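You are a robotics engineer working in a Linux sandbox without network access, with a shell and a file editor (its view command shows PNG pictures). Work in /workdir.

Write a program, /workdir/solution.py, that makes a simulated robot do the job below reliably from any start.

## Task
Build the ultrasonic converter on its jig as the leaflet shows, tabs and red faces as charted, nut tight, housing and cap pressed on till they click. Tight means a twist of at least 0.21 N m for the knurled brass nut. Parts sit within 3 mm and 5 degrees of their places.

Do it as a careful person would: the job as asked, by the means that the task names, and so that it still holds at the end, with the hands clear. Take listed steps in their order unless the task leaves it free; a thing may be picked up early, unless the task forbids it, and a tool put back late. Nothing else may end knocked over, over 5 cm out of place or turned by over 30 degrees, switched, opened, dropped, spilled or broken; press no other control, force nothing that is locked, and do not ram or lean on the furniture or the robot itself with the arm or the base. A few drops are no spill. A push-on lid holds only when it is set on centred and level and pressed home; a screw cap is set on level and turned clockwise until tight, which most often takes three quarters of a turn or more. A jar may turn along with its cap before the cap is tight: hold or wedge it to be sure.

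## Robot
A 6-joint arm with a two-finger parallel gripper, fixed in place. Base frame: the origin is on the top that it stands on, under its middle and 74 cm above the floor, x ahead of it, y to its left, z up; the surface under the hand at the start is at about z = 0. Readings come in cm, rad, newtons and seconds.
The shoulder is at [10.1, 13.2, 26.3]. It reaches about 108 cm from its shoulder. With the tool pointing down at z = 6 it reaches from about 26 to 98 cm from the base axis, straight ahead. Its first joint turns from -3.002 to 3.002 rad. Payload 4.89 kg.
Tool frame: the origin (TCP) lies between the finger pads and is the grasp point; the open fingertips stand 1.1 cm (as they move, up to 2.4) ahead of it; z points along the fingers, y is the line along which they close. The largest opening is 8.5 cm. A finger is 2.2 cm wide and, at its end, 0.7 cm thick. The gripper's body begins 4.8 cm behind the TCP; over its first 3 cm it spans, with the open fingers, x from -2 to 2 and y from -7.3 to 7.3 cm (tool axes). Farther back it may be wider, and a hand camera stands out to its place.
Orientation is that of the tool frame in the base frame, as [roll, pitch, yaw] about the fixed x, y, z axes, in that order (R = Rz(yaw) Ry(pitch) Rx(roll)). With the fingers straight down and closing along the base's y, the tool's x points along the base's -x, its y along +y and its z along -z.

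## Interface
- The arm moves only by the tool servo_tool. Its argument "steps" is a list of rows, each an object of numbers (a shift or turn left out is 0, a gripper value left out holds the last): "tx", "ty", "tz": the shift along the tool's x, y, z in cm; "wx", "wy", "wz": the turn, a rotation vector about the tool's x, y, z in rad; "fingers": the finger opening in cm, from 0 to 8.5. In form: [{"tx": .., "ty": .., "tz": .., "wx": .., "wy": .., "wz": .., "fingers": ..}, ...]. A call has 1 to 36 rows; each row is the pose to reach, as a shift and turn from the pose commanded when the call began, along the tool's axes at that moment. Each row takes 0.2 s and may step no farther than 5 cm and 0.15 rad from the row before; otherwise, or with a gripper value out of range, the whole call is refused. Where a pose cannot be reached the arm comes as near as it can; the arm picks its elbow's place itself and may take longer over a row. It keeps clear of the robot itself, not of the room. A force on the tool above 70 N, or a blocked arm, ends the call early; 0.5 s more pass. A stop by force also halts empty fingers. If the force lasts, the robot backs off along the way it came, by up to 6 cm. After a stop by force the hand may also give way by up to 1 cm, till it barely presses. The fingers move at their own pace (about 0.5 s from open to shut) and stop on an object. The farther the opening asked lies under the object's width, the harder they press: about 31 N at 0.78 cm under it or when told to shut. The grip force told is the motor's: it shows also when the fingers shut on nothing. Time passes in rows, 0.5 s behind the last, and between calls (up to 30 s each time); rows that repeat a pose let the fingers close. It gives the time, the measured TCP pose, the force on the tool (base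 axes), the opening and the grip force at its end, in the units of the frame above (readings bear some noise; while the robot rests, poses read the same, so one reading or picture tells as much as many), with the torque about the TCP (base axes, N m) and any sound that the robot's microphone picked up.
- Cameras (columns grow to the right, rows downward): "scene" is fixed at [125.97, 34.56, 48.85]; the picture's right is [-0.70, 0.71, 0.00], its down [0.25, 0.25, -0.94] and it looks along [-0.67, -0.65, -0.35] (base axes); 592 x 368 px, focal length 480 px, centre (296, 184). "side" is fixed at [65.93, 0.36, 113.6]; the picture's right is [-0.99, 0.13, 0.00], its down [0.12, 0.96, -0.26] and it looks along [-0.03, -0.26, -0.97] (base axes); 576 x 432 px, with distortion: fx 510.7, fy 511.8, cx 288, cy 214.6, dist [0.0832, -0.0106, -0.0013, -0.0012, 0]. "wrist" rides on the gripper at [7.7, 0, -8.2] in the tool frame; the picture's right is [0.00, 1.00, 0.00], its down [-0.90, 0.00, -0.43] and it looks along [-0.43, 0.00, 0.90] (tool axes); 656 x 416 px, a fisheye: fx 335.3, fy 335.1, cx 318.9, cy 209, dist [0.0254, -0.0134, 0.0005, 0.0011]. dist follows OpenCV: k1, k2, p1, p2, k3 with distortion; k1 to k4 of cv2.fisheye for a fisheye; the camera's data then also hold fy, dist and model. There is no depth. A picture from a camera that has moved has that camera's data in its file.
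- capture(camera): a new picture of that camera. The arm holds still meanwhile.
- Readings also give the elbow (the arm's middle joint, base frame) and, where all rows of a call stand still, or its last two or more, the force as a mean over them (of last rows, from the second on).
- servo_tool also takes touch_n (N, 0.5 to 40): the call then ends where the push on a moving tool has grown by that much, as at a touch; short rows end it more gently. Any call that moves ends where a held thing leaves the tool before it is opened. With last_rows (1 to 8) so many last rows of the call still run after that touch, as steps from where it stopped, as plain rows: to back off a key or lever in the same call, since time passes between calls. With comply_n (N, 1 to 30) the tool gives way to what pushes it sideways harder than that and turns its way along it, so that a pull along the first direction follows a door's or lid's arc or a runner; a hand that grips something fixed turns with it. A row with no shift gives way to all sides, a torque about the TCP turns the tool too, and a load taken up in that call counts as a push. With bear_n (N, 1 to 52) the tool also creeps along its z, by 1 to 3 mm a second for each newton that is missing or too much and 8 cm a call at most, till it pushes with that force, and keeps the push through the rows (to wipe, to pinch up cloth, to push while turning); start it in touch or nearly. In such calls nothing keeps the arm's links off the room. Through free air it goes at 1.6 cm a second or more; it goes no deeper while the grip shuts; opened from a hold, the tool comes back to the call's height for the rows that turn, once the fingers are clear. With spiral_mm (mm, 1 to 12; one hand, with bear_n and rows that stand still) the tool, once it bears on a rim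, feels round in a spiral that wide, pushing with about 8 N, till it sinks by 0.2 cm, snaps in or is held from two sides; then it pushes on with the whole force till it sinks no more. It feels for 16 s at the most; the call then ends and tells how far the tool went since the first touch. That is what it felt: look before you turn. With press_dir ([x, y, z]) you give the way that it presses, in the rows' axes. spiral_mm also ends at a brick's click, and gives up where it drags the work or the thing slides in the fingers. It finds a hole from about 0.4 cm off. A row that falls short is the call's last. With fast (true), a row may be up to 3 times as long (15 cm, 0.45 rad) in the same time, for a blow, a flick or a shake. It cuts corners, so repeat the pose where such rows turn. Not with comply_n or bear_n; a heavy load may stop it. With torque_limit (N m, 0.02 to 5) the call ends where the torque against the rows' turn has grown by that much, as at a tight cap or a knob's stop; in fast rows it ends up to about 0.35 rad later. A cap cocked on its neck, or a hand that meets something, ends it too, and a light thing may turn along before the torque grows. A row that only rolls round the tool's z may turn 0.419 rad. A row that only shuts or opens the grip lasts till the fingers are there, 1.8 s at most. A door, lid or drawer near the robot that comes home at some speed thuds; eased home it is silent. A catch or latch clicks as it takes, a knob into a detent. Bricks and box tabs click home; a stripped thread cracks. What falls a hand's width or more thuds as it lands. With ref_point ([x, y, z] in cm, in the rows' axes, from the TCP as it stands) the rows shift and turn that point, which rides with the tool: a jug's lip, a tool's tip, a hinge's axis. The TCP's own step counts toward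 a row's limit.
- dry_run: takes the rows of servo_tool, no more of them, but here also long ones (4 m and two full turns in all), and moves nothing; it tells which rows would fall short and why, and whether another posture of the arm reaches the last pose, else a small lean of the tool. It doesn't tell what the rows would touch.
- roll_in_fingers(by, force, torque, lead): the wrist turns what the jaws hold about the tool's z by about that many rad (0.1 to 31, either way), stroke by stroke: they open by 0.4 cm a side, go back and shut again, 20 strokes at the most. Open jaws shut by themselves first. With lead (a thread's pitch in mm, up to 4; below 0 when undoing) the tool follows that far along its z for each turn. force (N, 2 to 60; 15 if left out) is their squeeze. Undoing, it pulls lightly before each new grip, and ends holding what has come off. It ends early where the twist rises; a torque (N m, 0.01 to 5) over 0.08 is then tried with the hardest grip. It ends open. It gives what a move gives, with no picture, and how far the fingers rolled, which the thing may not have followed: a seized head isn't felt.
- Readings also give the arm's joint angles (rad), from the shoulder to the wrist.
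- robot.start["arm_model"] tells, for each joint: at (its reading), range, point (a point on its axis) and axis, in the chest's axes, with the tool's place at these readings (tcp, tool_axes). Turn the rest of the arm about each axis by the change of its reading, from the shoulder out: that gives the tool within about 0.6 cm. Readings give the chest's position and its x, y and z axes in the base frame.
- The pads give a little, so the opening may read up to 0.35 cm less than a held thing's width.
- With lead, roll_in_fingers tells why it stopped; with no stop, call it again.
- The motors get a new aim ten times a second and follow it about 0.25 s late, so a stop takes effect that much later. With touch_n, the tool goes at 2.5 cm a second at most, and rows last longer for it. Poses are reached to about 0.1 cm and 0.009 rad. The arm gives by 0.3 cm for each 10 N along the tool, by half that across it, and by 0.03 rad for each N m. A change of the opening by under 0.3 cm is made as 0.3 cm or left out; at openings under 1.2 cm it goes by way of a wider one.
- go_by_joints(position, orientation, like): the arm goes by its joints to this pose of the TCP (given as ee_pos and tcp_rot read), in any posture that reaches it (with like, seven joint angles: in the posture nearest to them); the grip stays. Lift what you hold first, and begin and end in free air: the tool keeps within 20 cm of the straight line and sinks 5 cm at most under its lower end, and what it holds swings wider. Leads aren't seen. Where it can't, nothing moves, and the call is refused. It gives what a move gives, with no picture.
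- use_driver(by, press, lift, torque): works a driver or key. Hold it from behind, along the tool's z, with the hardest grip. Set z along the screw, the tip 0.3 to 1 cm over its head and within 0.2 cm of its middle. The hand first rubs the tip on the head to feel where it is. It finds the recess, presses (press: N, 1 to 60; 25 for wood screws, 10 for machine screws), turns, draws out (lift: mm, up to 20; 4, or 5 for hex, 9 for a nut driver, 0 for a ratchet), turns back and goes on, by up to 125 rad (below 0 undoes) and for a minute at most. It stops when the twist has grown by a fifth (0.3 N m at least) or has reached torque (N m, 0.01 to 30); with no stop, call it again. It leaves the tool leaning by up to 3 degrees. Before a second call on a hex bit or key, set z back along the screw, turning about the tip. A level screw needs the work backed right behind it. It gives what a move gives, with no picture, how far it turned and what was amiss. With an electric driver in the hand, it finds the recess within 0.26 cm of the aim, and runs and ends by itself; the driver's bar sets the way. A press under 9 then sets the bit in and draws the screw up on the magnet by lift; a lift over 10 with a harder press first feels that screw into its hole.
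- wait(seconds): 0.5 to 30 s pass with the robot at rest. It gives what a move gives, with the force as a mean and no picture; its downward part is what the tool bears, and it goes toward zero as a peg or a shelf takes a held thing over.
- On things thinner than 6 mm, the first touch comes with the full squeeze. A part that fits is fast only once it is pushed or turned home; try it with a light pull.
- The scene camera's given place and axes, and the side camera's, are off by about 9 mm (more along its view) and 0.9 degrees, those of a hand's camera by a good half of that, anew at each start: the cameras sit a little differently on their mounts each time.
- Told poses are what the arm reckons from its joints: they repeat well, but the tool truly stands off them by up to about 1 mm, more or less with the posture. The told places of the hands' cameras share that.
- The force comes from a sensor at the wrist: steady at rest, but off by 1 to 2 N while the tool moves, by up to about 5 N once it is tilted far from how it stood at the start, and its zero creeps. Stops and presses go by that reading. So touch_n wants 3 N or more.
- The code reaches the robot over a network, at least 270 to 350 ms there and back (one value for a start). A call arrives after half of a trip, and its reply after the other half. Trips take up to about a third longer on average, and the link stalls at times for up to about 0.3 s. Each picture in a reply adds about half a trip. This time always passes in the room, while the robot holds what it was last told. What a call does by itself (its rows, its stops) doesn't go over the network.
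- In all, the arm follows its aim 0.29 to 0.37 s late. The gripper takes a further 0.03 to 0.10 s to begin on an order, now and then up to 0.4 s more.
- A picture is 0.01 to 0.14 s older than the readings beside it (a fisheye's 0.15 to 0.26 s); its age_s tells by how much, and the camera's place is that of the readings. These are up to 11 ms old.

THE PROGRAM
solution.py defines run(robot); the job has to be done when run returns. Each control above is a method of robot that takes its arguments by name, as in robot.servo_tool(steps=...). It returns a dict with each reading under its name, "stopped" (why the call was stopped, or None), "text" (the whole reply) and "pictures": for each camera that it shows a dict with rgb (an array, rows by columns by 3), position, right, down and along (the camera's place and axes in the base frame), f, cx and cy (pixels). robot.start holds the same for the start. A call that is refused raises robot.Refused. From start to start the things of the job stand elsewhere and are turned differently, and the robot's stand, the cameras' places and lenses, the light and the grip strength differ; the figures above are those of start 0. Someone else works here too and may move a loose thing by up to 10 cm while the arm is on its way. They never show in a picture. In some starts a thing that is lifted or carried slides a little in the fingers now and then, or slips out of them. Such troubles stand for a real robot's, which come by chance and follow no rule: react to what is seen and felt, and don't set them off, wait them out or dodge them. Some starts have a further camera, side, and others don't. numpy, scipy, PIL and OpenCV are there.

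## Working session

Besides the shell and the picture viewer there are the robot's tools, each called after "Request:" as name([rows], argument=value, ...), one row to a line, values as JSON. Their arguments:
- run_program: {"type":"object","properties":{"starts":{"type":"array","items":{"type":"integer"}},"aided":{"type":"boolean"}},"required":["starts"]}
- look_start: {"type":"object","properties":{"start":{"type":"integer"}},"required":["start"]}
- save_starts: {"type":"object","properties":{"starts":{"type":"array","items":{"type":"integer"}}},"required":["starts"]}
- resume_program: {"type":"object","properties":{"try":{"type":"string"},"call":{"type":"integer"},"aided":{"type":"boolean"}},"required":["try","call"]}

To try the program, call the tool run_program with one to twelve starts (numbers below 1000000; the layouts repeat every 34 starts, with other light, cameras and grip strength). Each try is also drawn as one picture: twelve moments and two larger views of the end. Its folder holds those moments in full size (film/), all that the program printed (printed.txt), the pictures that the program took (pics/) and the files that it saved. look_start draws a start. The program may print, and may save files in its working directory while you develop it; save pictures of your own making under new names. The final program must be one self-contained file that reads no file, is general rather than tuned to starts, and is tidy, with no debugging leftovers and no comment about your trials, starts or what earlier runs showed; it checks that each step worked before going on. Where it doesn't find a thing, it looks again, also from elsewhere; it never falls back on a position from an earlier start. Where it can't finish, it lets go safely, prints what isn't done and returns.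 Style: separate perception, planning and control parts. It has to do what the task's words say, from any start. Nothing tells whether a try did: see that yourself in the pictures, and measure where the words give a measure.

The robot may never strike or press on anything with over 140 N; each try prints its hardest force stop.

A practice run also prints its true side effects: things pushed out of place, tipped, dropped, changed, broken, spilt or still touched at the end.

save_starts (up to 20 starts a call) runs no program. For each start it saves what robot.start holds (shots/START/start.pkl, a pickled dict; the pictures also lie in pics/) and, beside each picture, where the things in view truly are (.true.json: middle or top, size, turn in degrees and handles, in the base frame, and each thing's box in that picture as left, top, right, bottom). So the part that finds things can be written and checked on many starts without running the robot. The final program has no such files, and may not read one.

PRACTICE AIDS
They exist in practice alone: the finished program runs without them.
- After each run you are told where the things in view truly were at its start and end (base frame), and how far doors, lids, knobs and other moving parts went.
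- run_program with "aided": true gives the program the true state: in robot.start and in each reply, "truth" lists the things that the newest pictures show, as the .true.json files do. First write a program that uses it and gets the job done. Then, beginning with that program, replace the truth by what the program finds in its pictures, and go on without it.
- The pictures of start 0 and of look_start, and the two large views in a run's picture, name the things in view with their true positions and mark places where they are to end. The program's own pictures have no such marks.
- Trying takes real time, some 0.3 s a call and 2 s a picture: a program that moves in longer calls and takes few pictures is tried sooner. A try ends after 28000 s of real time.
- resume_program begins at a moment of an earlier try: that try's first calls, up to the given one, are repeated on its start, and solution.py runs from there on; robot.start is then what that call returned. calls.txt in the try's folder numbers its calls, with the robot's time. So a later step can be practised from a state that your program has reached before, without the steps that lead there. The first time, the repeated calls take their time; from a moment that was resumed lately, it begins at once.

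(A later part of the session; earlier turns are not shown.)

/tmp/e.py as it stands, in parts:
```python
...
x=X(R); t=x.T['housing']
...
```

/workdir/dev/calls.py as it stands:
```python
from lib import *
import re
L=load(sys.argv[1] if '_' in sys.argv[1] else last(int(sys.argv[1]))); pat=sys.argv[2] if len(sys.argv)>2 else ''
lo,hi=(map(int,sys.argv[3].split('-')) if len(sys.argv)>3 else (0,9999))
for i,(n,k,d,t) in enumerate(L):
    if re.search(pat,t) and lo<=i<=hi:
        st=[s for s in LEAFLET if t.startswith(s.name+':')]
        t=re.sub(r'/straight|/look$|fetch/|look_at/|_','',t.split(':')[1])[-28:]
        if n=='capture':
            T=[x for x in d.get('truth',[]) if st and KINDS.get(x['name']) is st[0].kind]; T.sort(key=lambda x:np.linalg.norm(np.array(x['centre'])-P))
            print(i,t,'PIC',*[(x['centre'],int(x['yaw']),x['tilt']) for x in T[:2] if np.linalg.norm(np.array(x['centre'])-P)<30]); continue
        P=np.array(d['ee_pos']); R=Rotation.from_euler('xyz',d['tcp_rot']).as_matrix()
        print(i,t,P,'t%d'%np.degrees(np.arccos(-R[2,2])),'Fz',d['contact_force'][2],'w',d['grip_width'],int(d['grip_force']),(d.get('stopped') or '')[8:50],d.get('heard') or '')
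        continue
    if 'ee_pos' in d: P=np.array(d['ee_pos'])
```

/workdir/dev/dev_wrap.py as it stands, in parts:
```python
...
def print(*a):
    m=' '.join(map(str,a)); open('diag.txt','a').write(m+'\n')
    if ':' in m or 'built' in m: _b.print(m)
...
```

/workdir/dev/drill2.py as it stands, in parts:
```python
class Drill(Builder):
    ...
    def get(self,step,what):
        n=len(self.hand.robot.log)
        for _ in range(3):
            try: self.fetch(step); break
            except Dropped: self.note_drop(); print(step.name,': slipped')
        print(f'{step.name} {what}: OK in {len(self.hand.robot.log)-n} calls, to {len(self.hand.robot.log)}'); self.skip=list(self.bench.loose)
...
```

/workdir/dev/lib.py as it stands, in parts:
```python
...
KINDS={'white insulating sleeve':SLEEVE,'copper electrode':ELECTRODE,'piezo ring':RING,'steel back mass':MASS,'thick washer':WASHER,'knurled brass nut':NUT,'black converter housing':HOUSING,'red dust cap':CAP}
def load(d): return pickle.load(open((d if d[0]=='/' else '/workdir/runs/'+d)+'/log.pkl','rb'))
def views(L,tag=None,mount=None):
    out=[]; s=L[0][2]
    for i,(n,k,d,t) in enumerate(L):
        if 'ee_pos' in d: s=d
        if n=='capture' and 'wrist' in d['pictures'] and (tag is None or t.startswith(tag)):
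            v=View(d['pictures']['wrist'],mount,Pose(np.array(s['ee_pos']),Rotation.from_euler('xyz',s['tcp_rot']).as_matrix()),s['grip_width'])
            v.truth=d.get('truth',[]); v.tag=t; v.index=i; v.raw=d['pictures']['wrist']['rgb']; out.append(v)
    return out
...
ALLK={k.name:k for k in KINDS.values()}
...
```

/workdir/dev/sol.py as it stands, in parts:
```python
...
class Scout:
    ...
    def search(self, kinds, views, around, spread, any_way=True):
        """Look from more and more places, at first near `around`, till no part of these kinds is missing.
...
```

```bash
cd /workdir/dev; python calls.py 022_start29 'washer|^:(run/get|run/park)' 26-85 | grep -v "examine\|search\|travel\|PIC" | cut -c1-120 | head -5; cat > c2.py <<'E'
from lib import *
import re
L=load(sys.argv[1]); K=ALLK[sys.argv[2]]; lo,hi=map(int,sys.argv[3].split('-')); pat=sys.argv[4] if len(sys.argv)>4 else ''
for i,(n,k,d,t) in enumerate(L):
    if 'ee_pos' in d: P=np.array(d['ee_pos'])
    if not(lo<=i<=hi and re.search(pat,t)): continue
    t=re.sub(r'/straight|/look$|look_at/|_','',t)[-18:]
    if n=='capture':
        T=sorted([x for x in d.get('truth',[]) if KINDS.get(x['name']) is K],key=lambda x:np.linalg.norm(np.array(x['centre'])-P))
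        print(i,t,'PIC',*[(x['centre'],int(x['yaw']),x['tilt']) for x in T[:1]]); continue
    R=Rotation.from_euler('xyz',d['tcp_rot']).as_matrix()
    print(i,t,P,'t%d'%np.degrees(np.arcsin(R[2,0])),'Fz',d['contact_force'][2],'w',d['grip_width'],int(d['grip_force']),(d.get('stopped') or '')[8:30],d.get('heard') or '')
E
python c2.py 022_start29 washer 58-85 'take|park'; python c2.py 022_start25 washer 48-120 'take'
```

```text
58 run/park/checkload PIC ([36.5, 32.8, 3.3], 178, 1)
59 :run/park [36.43 32.94  2.72] t-2 Fz 0.2 w 2.2 27  
60 n/park/lower/shift [36.43 32.99  2.45] t-2 Fz 0.2 w 2.2 27 in row 6: the force on 
61 n/park/lower/shift [36.44 32.96  2.54] t-2 Fz 0.0 w 2.2 28  
62 ower/letgo/fingers [36.45 32.96  2.54] t-2 Fz -0.1 w 3.93 0  
63 :run/park/lower [36.17 32.86  9.55] t-2 Fz -0.3 w 3.93 0  
66 fetch/take/reachin [36.57 32.89  4.99] t0 Fz 0.1 w 3.93 0  
67 fetch/take/reachin [36.6  32.88  2.47] t0 Fz 0.0 w 3.93 0  
68 t/fetch/take/shift [36.62 32.89  2.24] t0 Fz 0.0 w 3.93 0 in row 5: the force on 
69 fetch/take/fingers [36.67 32.99  2.63] t0 Fz 1.2 w 2.08 0 in row 3: the held thi 
73 fetch/take/reachin [36.52 33.02  5.  ] t0 Fz 0.4 w 3.87 0  
74 fetch/take/reachin [36.48 33.11  2.5 ] t0 Fz 0.0 w 3.87 0  
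75 t/fetch/take/shift [36.51 33.08  2.26] t0 Fz 0.3 w 3.87 0 in row 5: the force on 
76 fetch/take/fingers [36.58 33.09  2.63] t0 Fz 1.2 w 2.12 0 in row 3: the held thi 
80 fetch/take/reachin [36.36 33.33  5.01] t0 Fz 0.1 w 3.93 0  
81 fetch/take/reachin [36.45 33.25  2.51] t0 Fz 0.0 w 3.93 0  
82 t/fetch/take/shift [36.4  33.22  2.25] t0 Fz 0.8 w 3.93 0 in row 5: the force on 
83 fetch/take/fingers [36.42 33.29  2.61] t0 Fz 1.6 w 2.16 0 in row 1: the held thi 
53 fetch/take/reachin [62.7  -6.4   4.98] t0 Fz 0.5 w 3.91 0  
54 fetch/take/reachin [62.76 -6.49  2.51] t0 Fz 0.9 w 3.91 0  
55 t/fetch/take/shift [62.75 -6.5   2.28] t0 Fz 1.0 w 3.91 0 in row 5: the force on 
56 fetch/take/fingers [62.72 -6.49  2.4 ] t0 Fz 2.7 w 2.21 17  
57 run/get/fetch/take PIC ([62.7, -6.5, 0.1], -177, 0)
58 run/get/fetch/take [62.72 -6.46  9.36] t0 Fz 0.0 w 2.21 16  
68 fetch/take/reachin [62.72 -6.47  5.  ] t0 Fz 1.1 w 3.96 0  
69 fetch/take/reachin [62.86 -6.42  2.5 ] t0 Fz 0.4 w 3.96 0  
70 t/fetch/take/shift [62.84 -6.4   2.26] t0 Fz 0.8 w 3.96 0 in row 6: the force on 
71 fetch/take/fingers [62.89 -6.38  2.39] t0 Fz 4.1 w 2.21 4  
72 fetch/take/fingers [62.86 -6.39  2.26] t0 Fz 0.5 w 3.89 0  
73 run/get/fetch/take [62.66 -6.5   9.51] t0 Fz -0.1 w 3.89 0  
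76 ock/examine/travel [64.92 -7.13 12.3 ] t0 Fz 0.8 w 8.51 0  
77 stock/examine/look PIC ([62.8, -6.4, 0.1], -178, 0)
78 ock/examine/travel [62.6  -7.21 12.54] t-14 Fz 0.2 w 8.51 0  
79 stock/examine/look PIC ([62.8, -6.4, 0.1], -178, 0)
80 ock/examine/travel [62.   -6.06 12.53] t-13 Fz -0.2 w 8.51 0  
81 stock/examine/look PIC ([62.8, -6.4, 0.1], -178, 0)
84 fetch/take/reachin [62.79 -6.35  5.02] t0 Fz 0.8 w 3.91 0  
85 fetch/take/reachin [62.74 -6.41  2.48] t0 Fz 1.0 w 3.91 0  
86 t/fetch/take/shift [62.73 -6.42  2.26] t0 Fz 1.1 w 3.91 0 in row 5: the force on 
87 fetch/take/fingers [62.77 -6.36  2.4 ] t0 Fz 3.2 w 2.21 17  
88 run/get/fetch/take PIC ([62.8, -6.4, 0.1], -173, 0)
89 run/get/fetch/take [62.7  -6.4   9.32] t0 Fz -0.2 w 2.21 16  
104 ock/examine/travel [62.51 -6.23 12.34] t0 Fz 0.4 w 8.51 0  
105 stock/examine/look PIC ([63.7, -8.1, 0.1], -179, 0)
106 ock/examine/travel [63.36 -7.12 12.33] t-7 Fz 0.2 w 8.51 0  
107 ock/examine/travel [63.59 -7.35 12.52] t-14 Fz 0.3 w 8.51 0  
108 stock/examine/look PIC ([63.7, -8.1, 0.1], -179, 0)
109 ock/examine/travel [64.48 -8.16 12.52] t-14 Fz -0.2 w 8.51 0  
110 stock/examine/look PIC ([63.7, -8.1, 0.1], -179, 0)
114 fetch/take/reachin [63.65 -8.13  4.99] t0 Fz 0.4 w 3.96 0  
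115 fetch/take/reachin [63.64 -8.06  2.51] t0 Fz 0.7 w 3.96 0  
116 t/fetch/take/shift [63.64 -8.05  2.25] t0 Fz 0.8 w 3.96 0 in row 5: the force on 
117 fetch/take/fingers [63.65 -8.06  2.41] t0 Fz 4.8 w 2.21 17  
118 run/get/fetch/take PIC ([63.7, -8.1, 0.1], -172, 0)
119 run/get/fetch/take [63.61 -8.13  9.3 ] t0 Fz -0.9 w 2.21 17  
```

```bash
cd /workdir/dev; ls; wc -l src/*.py; ls ../runs | tail -30
```

```text
base.py
benches.pkl
build.sh
c0.py
c1.py
c10.py
c11.py
c12.py
c13.py
c14.py
c2.py
c3.py
c4.py
c5.py
c6.py
c7.py
c8.py
c9.py
cache
calls.py
cam0.py
cases.py
cs
d1.py
d2.py
d3.py
d4.py
d5.py
d6.py
d7.py
dev_wrap.py
dr.py
drill.py
drill2.py
e1.py
e10.py
e11.py
e2.py
e3.py
e4.py
e5.py
e6.py
e7.py
e8.py
e9.py
ed.py
exp1.py
exp1a.py
exp1b.py
exp1c.py
exp2.py
exp3.py
f1.py
f2.py
f3.py
f4.py
f5.py
f6.pkl
f6.py
f7.py
f8.py
f9.py
fit0.py
g1.py
g2.py
g3.pkl
g3.py
g4.pkl
g4.py
g5.py
g6.py
g7.py
g8.py
jig0.pkl
jig1.pkl
jigs.pkl
lib.py
m1.py
m2.py
m3.py
m4.py
m5.py
m6.py
mk.sh
mont.py
o1
o2
p.py
p1.py
p2.py
part0.py
pr.sh
sol.py
src
src_017
src_021
t1.py
t2.py
t3.py
t4.py
tags.py
truth0.py
x1.py
   109 src/a_head.py
   293 src/b_sizes.py
   177 src/c_view.py
   122 src/d_edges.py
   100 src/e_jig.py
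   324 src/f_parts.py
    84 src/g_bench.py
   174 src/m_arm.py
   338 src/n_grasp.py
    97 src/p_control.py
   156 src/r_look.py
   347 src/s_job.py
  2321 total
017_start17
017_start18
017_start20
017_start22
017_start23
017_start24
017_start26
017_start30
017_start33
018_start18
019_start13
020_start16
020_start19
020_start21
020_start25
020_start27
020_start28
021_start18
021_start24
021_start26
021_start29
021_start30
021_start31
021_start32
021_start39
021_start43
021_start51
022_start25
022_start29
022_start9
```

```bash
cd /workdir/dev; cat src/a_head.py src/b_sizes.py src/m_arm.py
```

```text
"""Build the ultrasonic converter on its jig.

The file has five parts: the sizes of the things, perception (pictures to
places), planning (places to arm poses and paths), control (poses to robot
calls), and the job, which goes through the leaflet's steps and checks each.

Lengths are in cm, angles in rad, forces in N.  The jig's frame has its origin
on the bench under the bolt, x towards LIVE (right) and y towards the leaflet.
"""
from dataclasses import dataclass, field, replace
from functools import cached_property, lru_cache, partial
from itertools import islice

import cv2
import numpy as np
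from scipy.optimize import least_squares
from scipy.spatial.transform import Rotation

UP = np.array([0.0, 0.0, 1.0])


class Trouble(Exception):
    """A step did not work out."""


class Snagged(Trouble):
    """The held part does not go where it should."""


class UpsideDown(Snagged):
    """The nut's thread takes only one way up, and it is held the other way."""


class Dropped(Trouble):
    """The held part has left the fingers."""


def unit(v):
    v = np.asarray(v, float)
    return v / (np.linalg.norm(v, axis=-1, keepdims=True) + 1e-12)


def turn(rotvec):
    return Rotation.from_rotvec(rotvec).as_matrix()


def heading(angle):
    """Level unit vector(s) at this angle from the x axis."""
    return np.stack([np.cos(angle), np.sin(angle), np.zeros_like(angle, float)], -1)


def bearing(v):
    return np.arctan2(v[1], v[0])


def wrap(angle):
    return (angle + np.pi) % (2 * np.pi) - np.pi


def level_gap(a, b):
    return float(np.hypot(a[0] - b[0], a[1] - b[1]))


def largest(v):
    """The largest of each three."""
    return np.maximum(np.maximum(v[..., 0], v[..., 1]), v[..., 2])


def grid(xs, ys, zs):
    return np.stack(np.meshgrid(xs, ys, zs), -1).reshape(-1, 3).astype(float)


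@dataclass
class Pose:
    """A frame: its origin and its axes (as columns) in the frame that holds it."""
    p: np.ndarray
    R: np.ndarray = field(default_factory=lambda: np.eye(3))

    @staticmethod
    def level(p, yaw=0.0):
        return Pose(np.array(p, float), turn(yaw * UP))

    @property
    def yaw(self):
        return bearing(self.R[:, 0])

    @property
    def axis(self):
        return self.R[:, 2]

    def out(self, points):
        return self.p + np.asarray(points, float) @ self.R.T

    def into(self, points):
        return (np.asarray(points, float) - self.p) @ self.R

    def __matmul__(self, other):
        return Pose(self.out(other.p), self.R @ other.R)

    def inverse(self):
        return Pose(-self.p @ self.R, self.R.T)

    def shifted(self, by):
        return Pose(self.p + by, self.R)

    def angle_to(self, other):
        return float(Rotation.from_matrix(self.R.T @ other.R).magnitude())


# ----------------------------------------------------------------------------
# The things
# ----------------------------------------------------------------------------

# The jig: plate, labels and block as half sizes and height; the round steps of
# the front mass as radius and height.
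PLATE = (7.9, 5.4, 1.2)
LABEL = (3.6, 7.6, 1.3)
BLOCK = (3.25, 3.25, 4.17)
STEPS = ((3.0, 4.8), (2.55, 5.2), (1.89, 6.0))
SCREW = (6.8, 4.3, 0.55, 1.6)   # the heads in the plate's corners: x, y, radius, height
SEAT = STEPS[-1][1]
BOLT_RADIUS, BOLT_TIP_RADIUS, BOLT_TOP = 0.485, 0.39, 13.01

BOARD = (9.2, 6.2, 1.05)    # half length, half width, height
PEG_LEVEL = 2.0             # the parts on a board rest this high
TAB = (2.4, 0.5, 1.2)       # an electrode's tab: reach, half width, height
CONNECTOR = (0.54, 1.3)     # on the housing: radius, length
FLANGE = (0.97, 0.1)        # round the connector: radius, height
RING_FACE = (0.88, 1.79)    # the painted band on a ring
CARD = (21.0, 26.5, 0.47)   # leaflet and chart: half width, height, lean


@dataclass(frozen=True)
class Kind:
    """A round part.  `grip` is the height of the fingertips over its foot when it is held.

    A plain one looks the same either way up; a closed one has no hole in its top."""
    name: str
    radius: float
    bore: float
    height: float
    grip: float
    plain: bool = False
    closed: bool = False
    bevel: float = 0.0

    @property
    def tipping(self):
        """The lean beyond which it falls on its side."""
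        return float(np.arctan2(self.radius, self.height / 2))


SLEEVE = Kind("sleeve", 0.71, 0.5, 2.9, 1.6, plain=True)
ELECTRODE = Kind("electrode", 1.9, 0.75, 0.1, -0.3)
RING = Kind("piezo ring", 1.9, 0.75, 0.65, 0.05)
MASS = Kind("back mass", 1.9, 0.55, 2.2, 0.5, plain=True, bevel=0.08)
WASHER = Kind("washer", 1.2, 0.55, 0.25, -0.25, plain=True)
NUT = Kind("nut", 1.39, 0.54, 1.2, 0.25, plain=True, bevel=0.05)
HOUSING = Kind("housing", 2.85, 2.6, 9.0, 5.4, closed=True, bevel=0.2)
CAP = Kind("cap", 0.89, 0.6, 1.55, 0.4, closed=True, bevel=0.1)
ON_PEGS = (SLEEVE, ELECTRODE, RING, WASHER)
FASTENED = (NUT, HOUSING, CAP)
FLIPPED = np.diag([1.0, -1.0, -1.0])


@dataclass(frozen=True)
class Step:
    """A step of the leaflet: the height of the part's foot, and how the chart has it turned."""
    name: str
    kind: Kind
    foot: float
    face: int = 1
    tab: float = None

    @property
    def seat(self):
        """The part's place in the jig's frame."""
        pose = Pose.level([0, 0, self.foot + self.kind.height / 2], self.tab or 0.0)
        return Pose(pose.p, FLIPPED) if self.face < 0 else pose


TAB_LEAD = 0.012    # tightening the nut drags the tabs clockwise, so they are set this much the other way
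LEFT, RIGHT = np.pi + TAB_LEAD, TAB_LEAD
RED_UP, RED_DOWN, EITHER = 1, -1, 0
LEAFLET = (Step("sleeve", SLEEVE, SEAT, EITHER),
           Step("electrode 1", ELECTRODE, SEAT, tab=LEFT), Step("ring 1", RING, 6.1, RED_UP),
           Step("electrode 2", ELECTRODE, 6.75, tab=RIGHT), Step("ring 2", RING, 6.85, RED_DOWN),
           Step("electrode 3", ELECTRODE, 7.5, tab=LEFT), Step("ring 3", RING, 7.6, RED_UP),
           Step("electrode 4", ELECTRODE, 8.25, tab=RIGHT), Step("ring 4", RING, 8.35, RED_DOWN),
           Step("back mass", MASS, 9.0, EITHER), Step("washer", WASHER, 11.2, EITHER), Step("nut", NUT, 11.4, EITHER),
           Step("housing", HOUSING, STEPS[0][1]), Step("cap", CAP, 14.0))


@dataclass
class Box:
    pose: Pose
    half: np.ndarray

    @staticmethod
    def between(frame, low, high):
        low, high = np.array(low, float), np.array(high, float)
        return Box(frame @ Pose((low + high) / 2), (high - low) / 2)

    def distance(self, points):
        return _outside(np.abs(self.pose.into(points)) - self.half)

    def hides(self, eye, points, margin=0.0):
        return crosses_box(self.pose.into(eye), self.pose.into(points), -self.half - margin, self.half + margin)


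@dataclass
class Cylinder:
    pose: Pose
    radius: float
    half: float

    @staticmethod
    def between(frame, radius, low, high):
        return Cylinder(frame @ Pose((low + high) / 2 * UP), radius, (high - low) / 2)

    def distance(self, points):
        local = self.pose.into(points)
        return _outside(np.stack([np.hypot(local[..., 0], local[..., 1]) - self.radius,
                                  np.abs(local[..., 2]) - self.half], -1))

    def hides(self, eye, points, margin=0.0):
        start = self.pose.into(eye)
        step = self.pose.into(points) - start
        a = (step[..., :2] ** 2).sum(-1) + 1e-12
        b = step[..., :2] @ start[:2] / a
        root = np.sqrt(np.maximum(b * b - (start[:2] @ start[:2] - (self.radius + margin) ** 2) / a, 0))
        rate = np.where(np.abs(step[..., 2]) < 1e-9, 1e-9, step[..., 2])
        middle, half = -start[2] / rate, (self.half + margin) / np.abs(rate)
        enter, leave = np.maximum(-b - root, middle - half), np.minimum(-b + root, middle + half)
        return (enter < leave) & (enter < 1) & (leave > 0)


def crosses_box(start, ends, low, high):
    """Whether the lines from one point to many others pass through a box."""
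    step = ends - start
    step = np.where(np.abs(step) < 1e-9, 1e-9, step)
    a, b = (low - start) / step, (high - start) / step
    enter, leave = largest(np.minimum(a, b)), -largest(-np.maximum(a, b))
    return (enter < leave) & (enter < 1) & (leave > 0)


def in_sight(eye, points, solids, margin=0.0):
    """Which points no solid hides from the eye."""
    seen = np.ones(np.shape(points)[:-1], bool)
    for solid in solids:
        seen &= ~solid.hides(eye, points, margin)
    return seen


def nearest(solids, points, radii=0.0):
    """The least gap of points, or of balls round them, to the solids and the bench."""
    gaps = [(points[:, 2] - radii).min()] + [(solid.distance(points) - radii).min() for solid in solids]
    return float(min(gaps))


def _outside(excess):
    return np.linalg.norm(np.maximum(excess, 0), axis=-1) + np.minimum(excess.max(-1), 0)


@dataclass(eq=False)
class Thing:
    """A part and where it is.  Its frame lies in the middle of its round body; z points to a
    ring's red face, the housing's connector or the cap's top; x points to an electrode's tab."""
    kind: Kind
    pose: Pose

    @property
    def lying(self):
        return bool(abs(self.pose.axis[2]) < 0.5)

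    @property
    def foot(self):
        """The height of its lowest point."""
        rise = abs(self.pose.axis[2])
        return self.pose.p[2] - rise * self.kind.height / 2 - np.sqrt(max(1 - rise ** 2, 0)) * self.kind.radius

    @property
    def lean(self):
        return float(np.arccos(min(abs(self.pose.axis[2]), 1)))

    @property
    def on_bolt(self):
        return bool(SEAT - 0.5 < self.foot < BOLT_TOP + 2)

    @property
    def points(self):
        """Points on the rims and along the middles of its round bodies."""
        around = np.vstack([heading(np.linspace(0, 2 * np.pi, 12, endpoint=False)), np.zeros(3)])
        return np.vstack([solid.pose.out(solid.radius * around + z * UP) for solid in self.solids()
                          if isinstance(solid, Cylinder) for z in (-solid.half, 0, solid.half)])

    def at(self, pose):
        return Thing(self.kind, pose)

    def flipped(self):
        return self.at(self.pose @ Pose(np.zeros(3), FLIPPED))

    def is_way_up(self, step):
        return not self.lying and self.pose.axis[2] * step.face >= 0

    def solids(self):
        half = self.kind.height / 2
        solids = [Cylinder(self.pose, self.kind.radius, half)]
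        if self.kind is ELECTRODE:
            solids.append(Box.between(self.pose, (TAB[0] - 0.5, -TAB[1], 0), (TAB[0], TAB[1], TAB[2])))
        if self.kind is HOUSING:
            solids.append(Cylinder.between(self.pose, CONNECTOR[0], half, half + CONNECTOR[1]))
        return solids


# The stand of the robot: its plate, its foot and its post.
STAND = [Box.between(Pose(np.zeros(3)), (-12, -22, 7), (15.5, 13, 10)),
         Cylinder.between(Pose(np.zeros(3)), 10, 0, 7),
         Cylinder.between(Pose(np.array([-8, -17.5, 0])), 3.5, 10, 120)]


def screw_heads(jig):
    x, y, radius, top = SCREW
    return [Cylinder.between(jig @ Pose(corner), radius, PLATE[2], top) for corner in grid([-x, x], [-y, y], 0)]


def jig_solids(jig):
    solids = [Box.between(jig, (-x, -y, 0), (x, y, z)) for x, y, z in (PLATE, BLOCK)]
    return solids + [Cylinder.between(jig, r, 0, z) for r, z in STEPS + ((BOLT_RADIUS, BOLT_TOP),)]


@dataclass
class Bench:
    """What is known to stand on the bench."""
    jig: Pose = None
    boards: list = field(default_factory=list)
    pegs: list = field(default_factory=list)
    cards: list = field(default_factory=list)
    loose: list = field(default_factory=list)
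    built: list = field(default_factory=list)

    def covers(self, points, margin=0.0):
        """Which spots lie on a board or on the jig's plate, or within the margin of one."""
        slabs = [(board, BOARD) for board in self.boards] + [(self.jig, PLATE)]
        return np.any([(np.abs(slab.into(points))[..., :2] < np.add(size[:2], margin)).all(-1) for slab, size in slabs], 0)

    def levels(self, point):
        """The heights at which a part may rest squarely at this spot."""
        for board in self.boards:
            if (np.abs(board.into(point))[:2] < BOARD[:2]).all():
                return [BOARD[2], PEG_LEVEL]
        return [PLATE[2] if self.covers(point) else 0.0]

    def is_taken(self, thing):
        """Whether a known part or, for the washer, its likeness in a bare peg is at this thing's place."""
        pegs = [peg.pose.p + peg.half * UP for peg in self.pegs if thing.kind is WASHER and peg.radius > 1]
        return (any(np.linalg.norm(t.pose.p - thing.pose.p) < 0.6 * t.kind.radius for t in self.loose)
                or any(np.linalg.norm(top - thing.pose.p) < 0.4 for top in pegs))

    def misfit(self, thing):
        """How far a supposed part would reach into something else, or float over it."""
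        solids = self.solids() + STAND
        middles = np.array([solid.pose.p for solid in solids])
        gap = min(nearest(solids, thing.points), thing.solids()[0].distance(middles).min())
        return -gap if gap < 0 else gap / 2

    def without(self, thing):
        return replace(self, loose=[other for other in self.loose if other is not thing])

    def fixtures(self):
        """The solids that may hide a loose part."""
        return replace(self, loose=[], pegs=[], boards=[]).solids() + STAND

    def solids(self):
        x, y, z = BOARD
        width, height, lean = CARD
        solids = [] if self.jig is None else jig_solids(self.jig)
        solids += [Box.between(board, (-x, -y, 0), (x, y, z)) for board in self.boards] + self.pegs
        for card in self.cards:
            face = card @ Pose(np.zeros(3), turn([-lean, 0, 0]))
            solids.append(Box.between(face, (-width, 0, 0), (width, 20, height / np.cos(lean))))
        return solids + [solid for thing in self.loose + self.built for solid in thing.solids()]


def fingertip(opening):
    """How far the fingertips stand ahead of the TCP."""
    return float(np.interp(opening, [0, 1.35, 2.55, 3.8, 5.1, 6.0, 7.3, 8.5],
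                           [2.40, 2.43, 2.38, 2.27, 2.07, 1.90, 1.55, 1.10]))


def finger_boxes(opening):
    """Pads, finger backs, links and body of the gripper, as boxes in the tool frame."""
    tip, half = fingertip(opening), opening / 2
    right = [((-1.1, half, tip - 3.8), (1.1, half + 0.7, tip)),
             ((-0.8, half + 0.6, tip - 3.8), (0.8, half + 1.5, tip - 0.6)),
             ((-1.4, half, tip - 5.6), (1.4, half + 3.0, tip - 3.8)),
             ((-2.0, 0.0, -9.0), (2.0, max(6.4, half + 3.1), -4.8))]
    boxes = [(np.array(low), np.array(high)) for low, high in right]
    flip = np.array([1, -1, 1])
    return boxes + [(np.minimum(a * flip, b * flip), np.maximum(a * flip, b * flip)) for a, b in boxes]


# ----------------------------------------------------------------------------
# Planning: the arm and the room it needs
# ----------------------------------------------------------------------------

SHOULDER = np.array([6.0, 0.0, 26.3])
UPPER_ARM, FOREARM, SIDESTEP, WRIST, HAND = 42.5, 39.2, 13.4, 10.0, 24.2
JOINT_LOW = np.array([-2.85, -1.5, 0.3, -1.05, 0.5, -2.9])
JOINT_HIGH = np.array([2.85, 1.85, 2.7, 4.65, 2.64, 2.9])


def joints_for(tool, slack=0.0):
    """The six joint angles for a tool pose (elbow up), or None if it is out of reach."""
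    wrist = tool.p - HAND * tool.axis - SHOULDER
    reach = np.hypot(wrist[0], wrist[1])
    if reach < SIDESTEP + 1:
        return None
    base = wrap(bearing(wrist) - np.arcsin(SIDESTEP / reach))
    ahead, left = heading(base), heading(base + np.pi / 2)
    link = unit(np.cross(tool.axis, left))
    end = wrist - SIDESTEP * left - WRIST * link
    bend = (end @ end - UPPER_ARM ** 2 - FOREARM ** 2) / (2 * UPPER_ARM * FOREARM)
    if abs(bend) > 1:
        return None
    elbow = np.arccos(bend)
    lift = np.arctan2(end @ ahead, end[2]) - np.arctan2(FOREARM * np.sin(elbow), UPPER_ARM + FOREARM * bend)
    pitch = lift + elbow - np.arctan2(-link[2], link @ ahead)
    roll = np.arctan2(np.cross(-link, tool.R[:, 0]) @ tool.axis, -link @ tool.R[:, 0])
    joints = np.array([base, lift, elbow, pitch, np.arccos(tool.axis @ left), roll])
    return joints if (joints >= JOINT_LOW - slack).all() and (joints <= JOINT_HIGH + slack).all() else None


def arm_at(joints):
    """The tool pose and the places of the elbow and the three wrist joints."""
    base, lift, bend, pitch, swing, roll = joints
    ahead, left = heading(base), heading(base + np.pi / 2)

    def along(angle):
        return np.sin(angle) * ahead + np.cos(angle) * UP

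    elbow = SHOULDER + UPPER_ARM * along(lift)
    first = elbow + FOREARM * along(lift + bend)
    link = along(np.pi / 2 + lift + bend - pitch)
    second = first + SIDESTEP * left
    third = second + WRIST * link
    z = np.cos(swing) * left + np.sin(swing) * np.cross(left, link)
    x = -np.cos(roll) * link - np.sin(roll) * np.cross(z, link)
    return Pose(third + HAND * z, np.stack([x, np.cross(z, x), z], 1)), (elbow, first, second, third)


def _balls(start, end, radius, count):
    return np.c_[np.linspace(start, end, count), np.full(count, radius)]


def _skin(low, high, spacing):
    """Points all over a box's surface."""
    points = grid(*[np.linspace(a, b, int((b - a) / spacing) + 2) for a, b in zip(low, high)])
    return points[((points == low) | (points == high)).any(1)]


@lru_cache(maxsize=None)
def finger_points(opening):
    return np.vstack([_skin(low, high, 0.8 if high[2] > 0 else 1.1) for low, high in finger_boxes(opening)])


HAND_BALLS = np.vstack([_balls([0, 0, -11], [0, 0, -24], 4.2, 5),
                        [[8.2, 0, -9.3, 2.3], [5.3, 0, -10.5, 1.6], [-4.5, 0, -10.5, 2.3]]])


def _apart(balls, others):
    gaps = np.linalg.norm(balls[:, None, :3] - others[None, :, :3], axis=-1) - balls[:, 3:] - others[:, 3]
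    return float(gaps.min())


def arm_room(joints, solids):
    """The least gap of arm, wrist and camera to the solids, the bench and the robot itself."""
    tool, (elbow, first, second, third) = arm_at(joints)
    left = heading(joints[0] + np.pi / 2)
    trunk = np.vstack([_balls(SHOULDER - 14 * UP, SHOULDER + 2 * UP, 7.0, 4),
                       _balls(SHOULDER, SHOULDER + 15 * left, 7.0, 4),
                       _balls(SHOULDER + 13.8 * left, elbow + 13.8 * left, 5.5, 10)])
    forearm = _balls(elbow, first, 4.8, 10)
    wrist = np.vstack([_balls(first, second, 5.0, 4), _balls(1.4 * second - 0.4 * third, third, 5.0, 4),
                       [[*(third - 3 * tool.axis), 4.5]]])
    hand = np.c_[tool.out(HAND_BALLS[:, :3]), HAND_BALLS[:, 3]]
    fingers = _balls(tool.out([0, -4, -4]), tool.out([0, 4, -4]), 4.0, 3)
    upper = np.vstack([_balls(SHOULDER + 13.8 * left, elbow + 13.8 * left, 7.5, 12),
                       _balls(elbow, elbow + 13.8 * left, 6.0, 4)])
    body = np.vstack([upper, forearm, wrist, hand])
    return min(nearest(solids + STAND, body[:, :3], body[:, 3]),
               _apart(np.vstack([forearm[-1:], wrist, hand, fingers]), trunk),
               _apart(np.vstack([hand[[0, 1, 5, 6, 7]], fingers]), np.vstack([forearm, wrist[:2]])))


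def finger_room(tool, opening, solids):
    """The least gap of the fingers to the solids, the bench and the robot's stand."""
    near = [s for s in solids + STAND if s.distance(tool.p) < 16]
    return nearest(near, tool.out(finger_points(round(opening, 1))))


def has_room(tool, opening, solids, gap, arm_gap=1.0):
    joints = joints_for(tool)
    return (joints is not None and finger_room(tool, opening, solids) >= gap
            and arm_room(joints, solids) >= arm_gap)


def line(start, end, step=4.0, swing=0.12):
    """Poses along the straight way from one pose to another, without the first."""
    rotation = Rotation.from_matrix(start.R.T @ end.R).as_rotvec()
    count = int(max(np.linalg.norm(end.p - start.p) / step, np.linalg.norm(rotation) / swing)) + 1
    return [Pose(start.p + f * (end.p - start.p), start.R @ turn(f * rotation))
            for f in np.arange(1, count + 1) / count]


def _sweep(start, end):
    """Joint angles from one posture to another, in steps that fit a row."""
    poses = [arm_at(joints)[0] for joints in np.linspace(start, end, 7)]
    pace = max(max(np.linalg.norm(a.p - b.p) / 4.5, a.angle_to(b) / 0.135) for a, b in zip(poses, poses[1:]))
    return list(np.linspace(start, end, int(6 * pace) + 2)[1:])


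def _lookouts(joints):
    """Postures above a given one, from which the way across the bench is likelier to be free."""
    tool = arm_at(joints)[0]
    lifted = [joints_for(tool.shifted(rise * UP)) for rise in (6, 14)]
    hub = np.array([joints[0], 0.05, 1.85, 1.9, np.pi / 2, joints[5]])
    return [[]] + [[q] for q in lifted if q is not None] + [[hub]] + [[q, hub] for q in lifted if q is not None]


def _wander(start, end, is_free):
    """A route found by growing free moves at random from both ends till they meet, or None."""
    chance, trees = np.random.default_rng(0), ([[start]], [[end]])
    for count in range(500):
        ours, theirs = trees[count % 2], trees[1 - count % 2]
        aim = start + chance.random() * (end - start) + chance.normal(0, 0.4, 6)
        branch = min(ours, key=lambda b: np.linalg.norm(b[-1] - aim))
        tip = branch[-1] + chance.uniform(0.1, 0.4) * unit(aim - branch[-1])
        if is_free([branch[-1], tip]):
            ours.append(branch + [tip])
            other = min(theirs, key=lambda b: np.linalg.norm(b[-1] - tip))
            if is_free([tip, other[-1]]):
                route = ours[-1] + other[::-1]
                return route[::-1] if count % 2 else route
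    return None


def plan_path(joints, goal, opening, solids, load=None):
    """Tool poses from a posture to a goal that keep clear of all; `load` is a held thing in the tool frame."""
    end = joints_for(goal)
    if end is None:
        return None
    carried = None if load is None else load.points

    def room(q):
        tool = arm_at(q)[0]
        gaps = [finger_room(tool, opening, solids), arm_room(q, solids)]
        return min(gaps + ([] if load is None else [nearest(solids + STAND, tool.out(carried))]))

    ends = [(arm_at(q)[0].p, room(q)) for q in (joints, end)]

    def enough(q):
        tool = arm_at(q)[0]
        same = joints_for(tool, 0.1)
        return (same is not None and np.allclose(same, q, atol=0.01)
                and room(q) >= min([2.5] + [gap - 0.3 + 0.1 * np.linalg.norm(tool.p - p) for p, gap in ends]))

    def is_free(route):
        return all(enough(q) for a, b in zip(route, route[1:]) for q in np.linspace(a, b, 2 * len(_sweep(a, b)) + 1)[1:])

    routes = [[joints, *rise, *fall[::-1], end] for rise in _lookouts(joints) for fall in _lookouts(end)]
    routes.sort(key=lambda r: np.abs(np.diff(r, axis=0))[:, :5].sum() + 0.1 * len(r))
    route = next(filter(is_free, routes), None) or _wander(joints, end, is_free)
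    return route and [arm_at(q)[0] for a, b in zip(route, route[1:]) for q in _sweep(a, b)]
```

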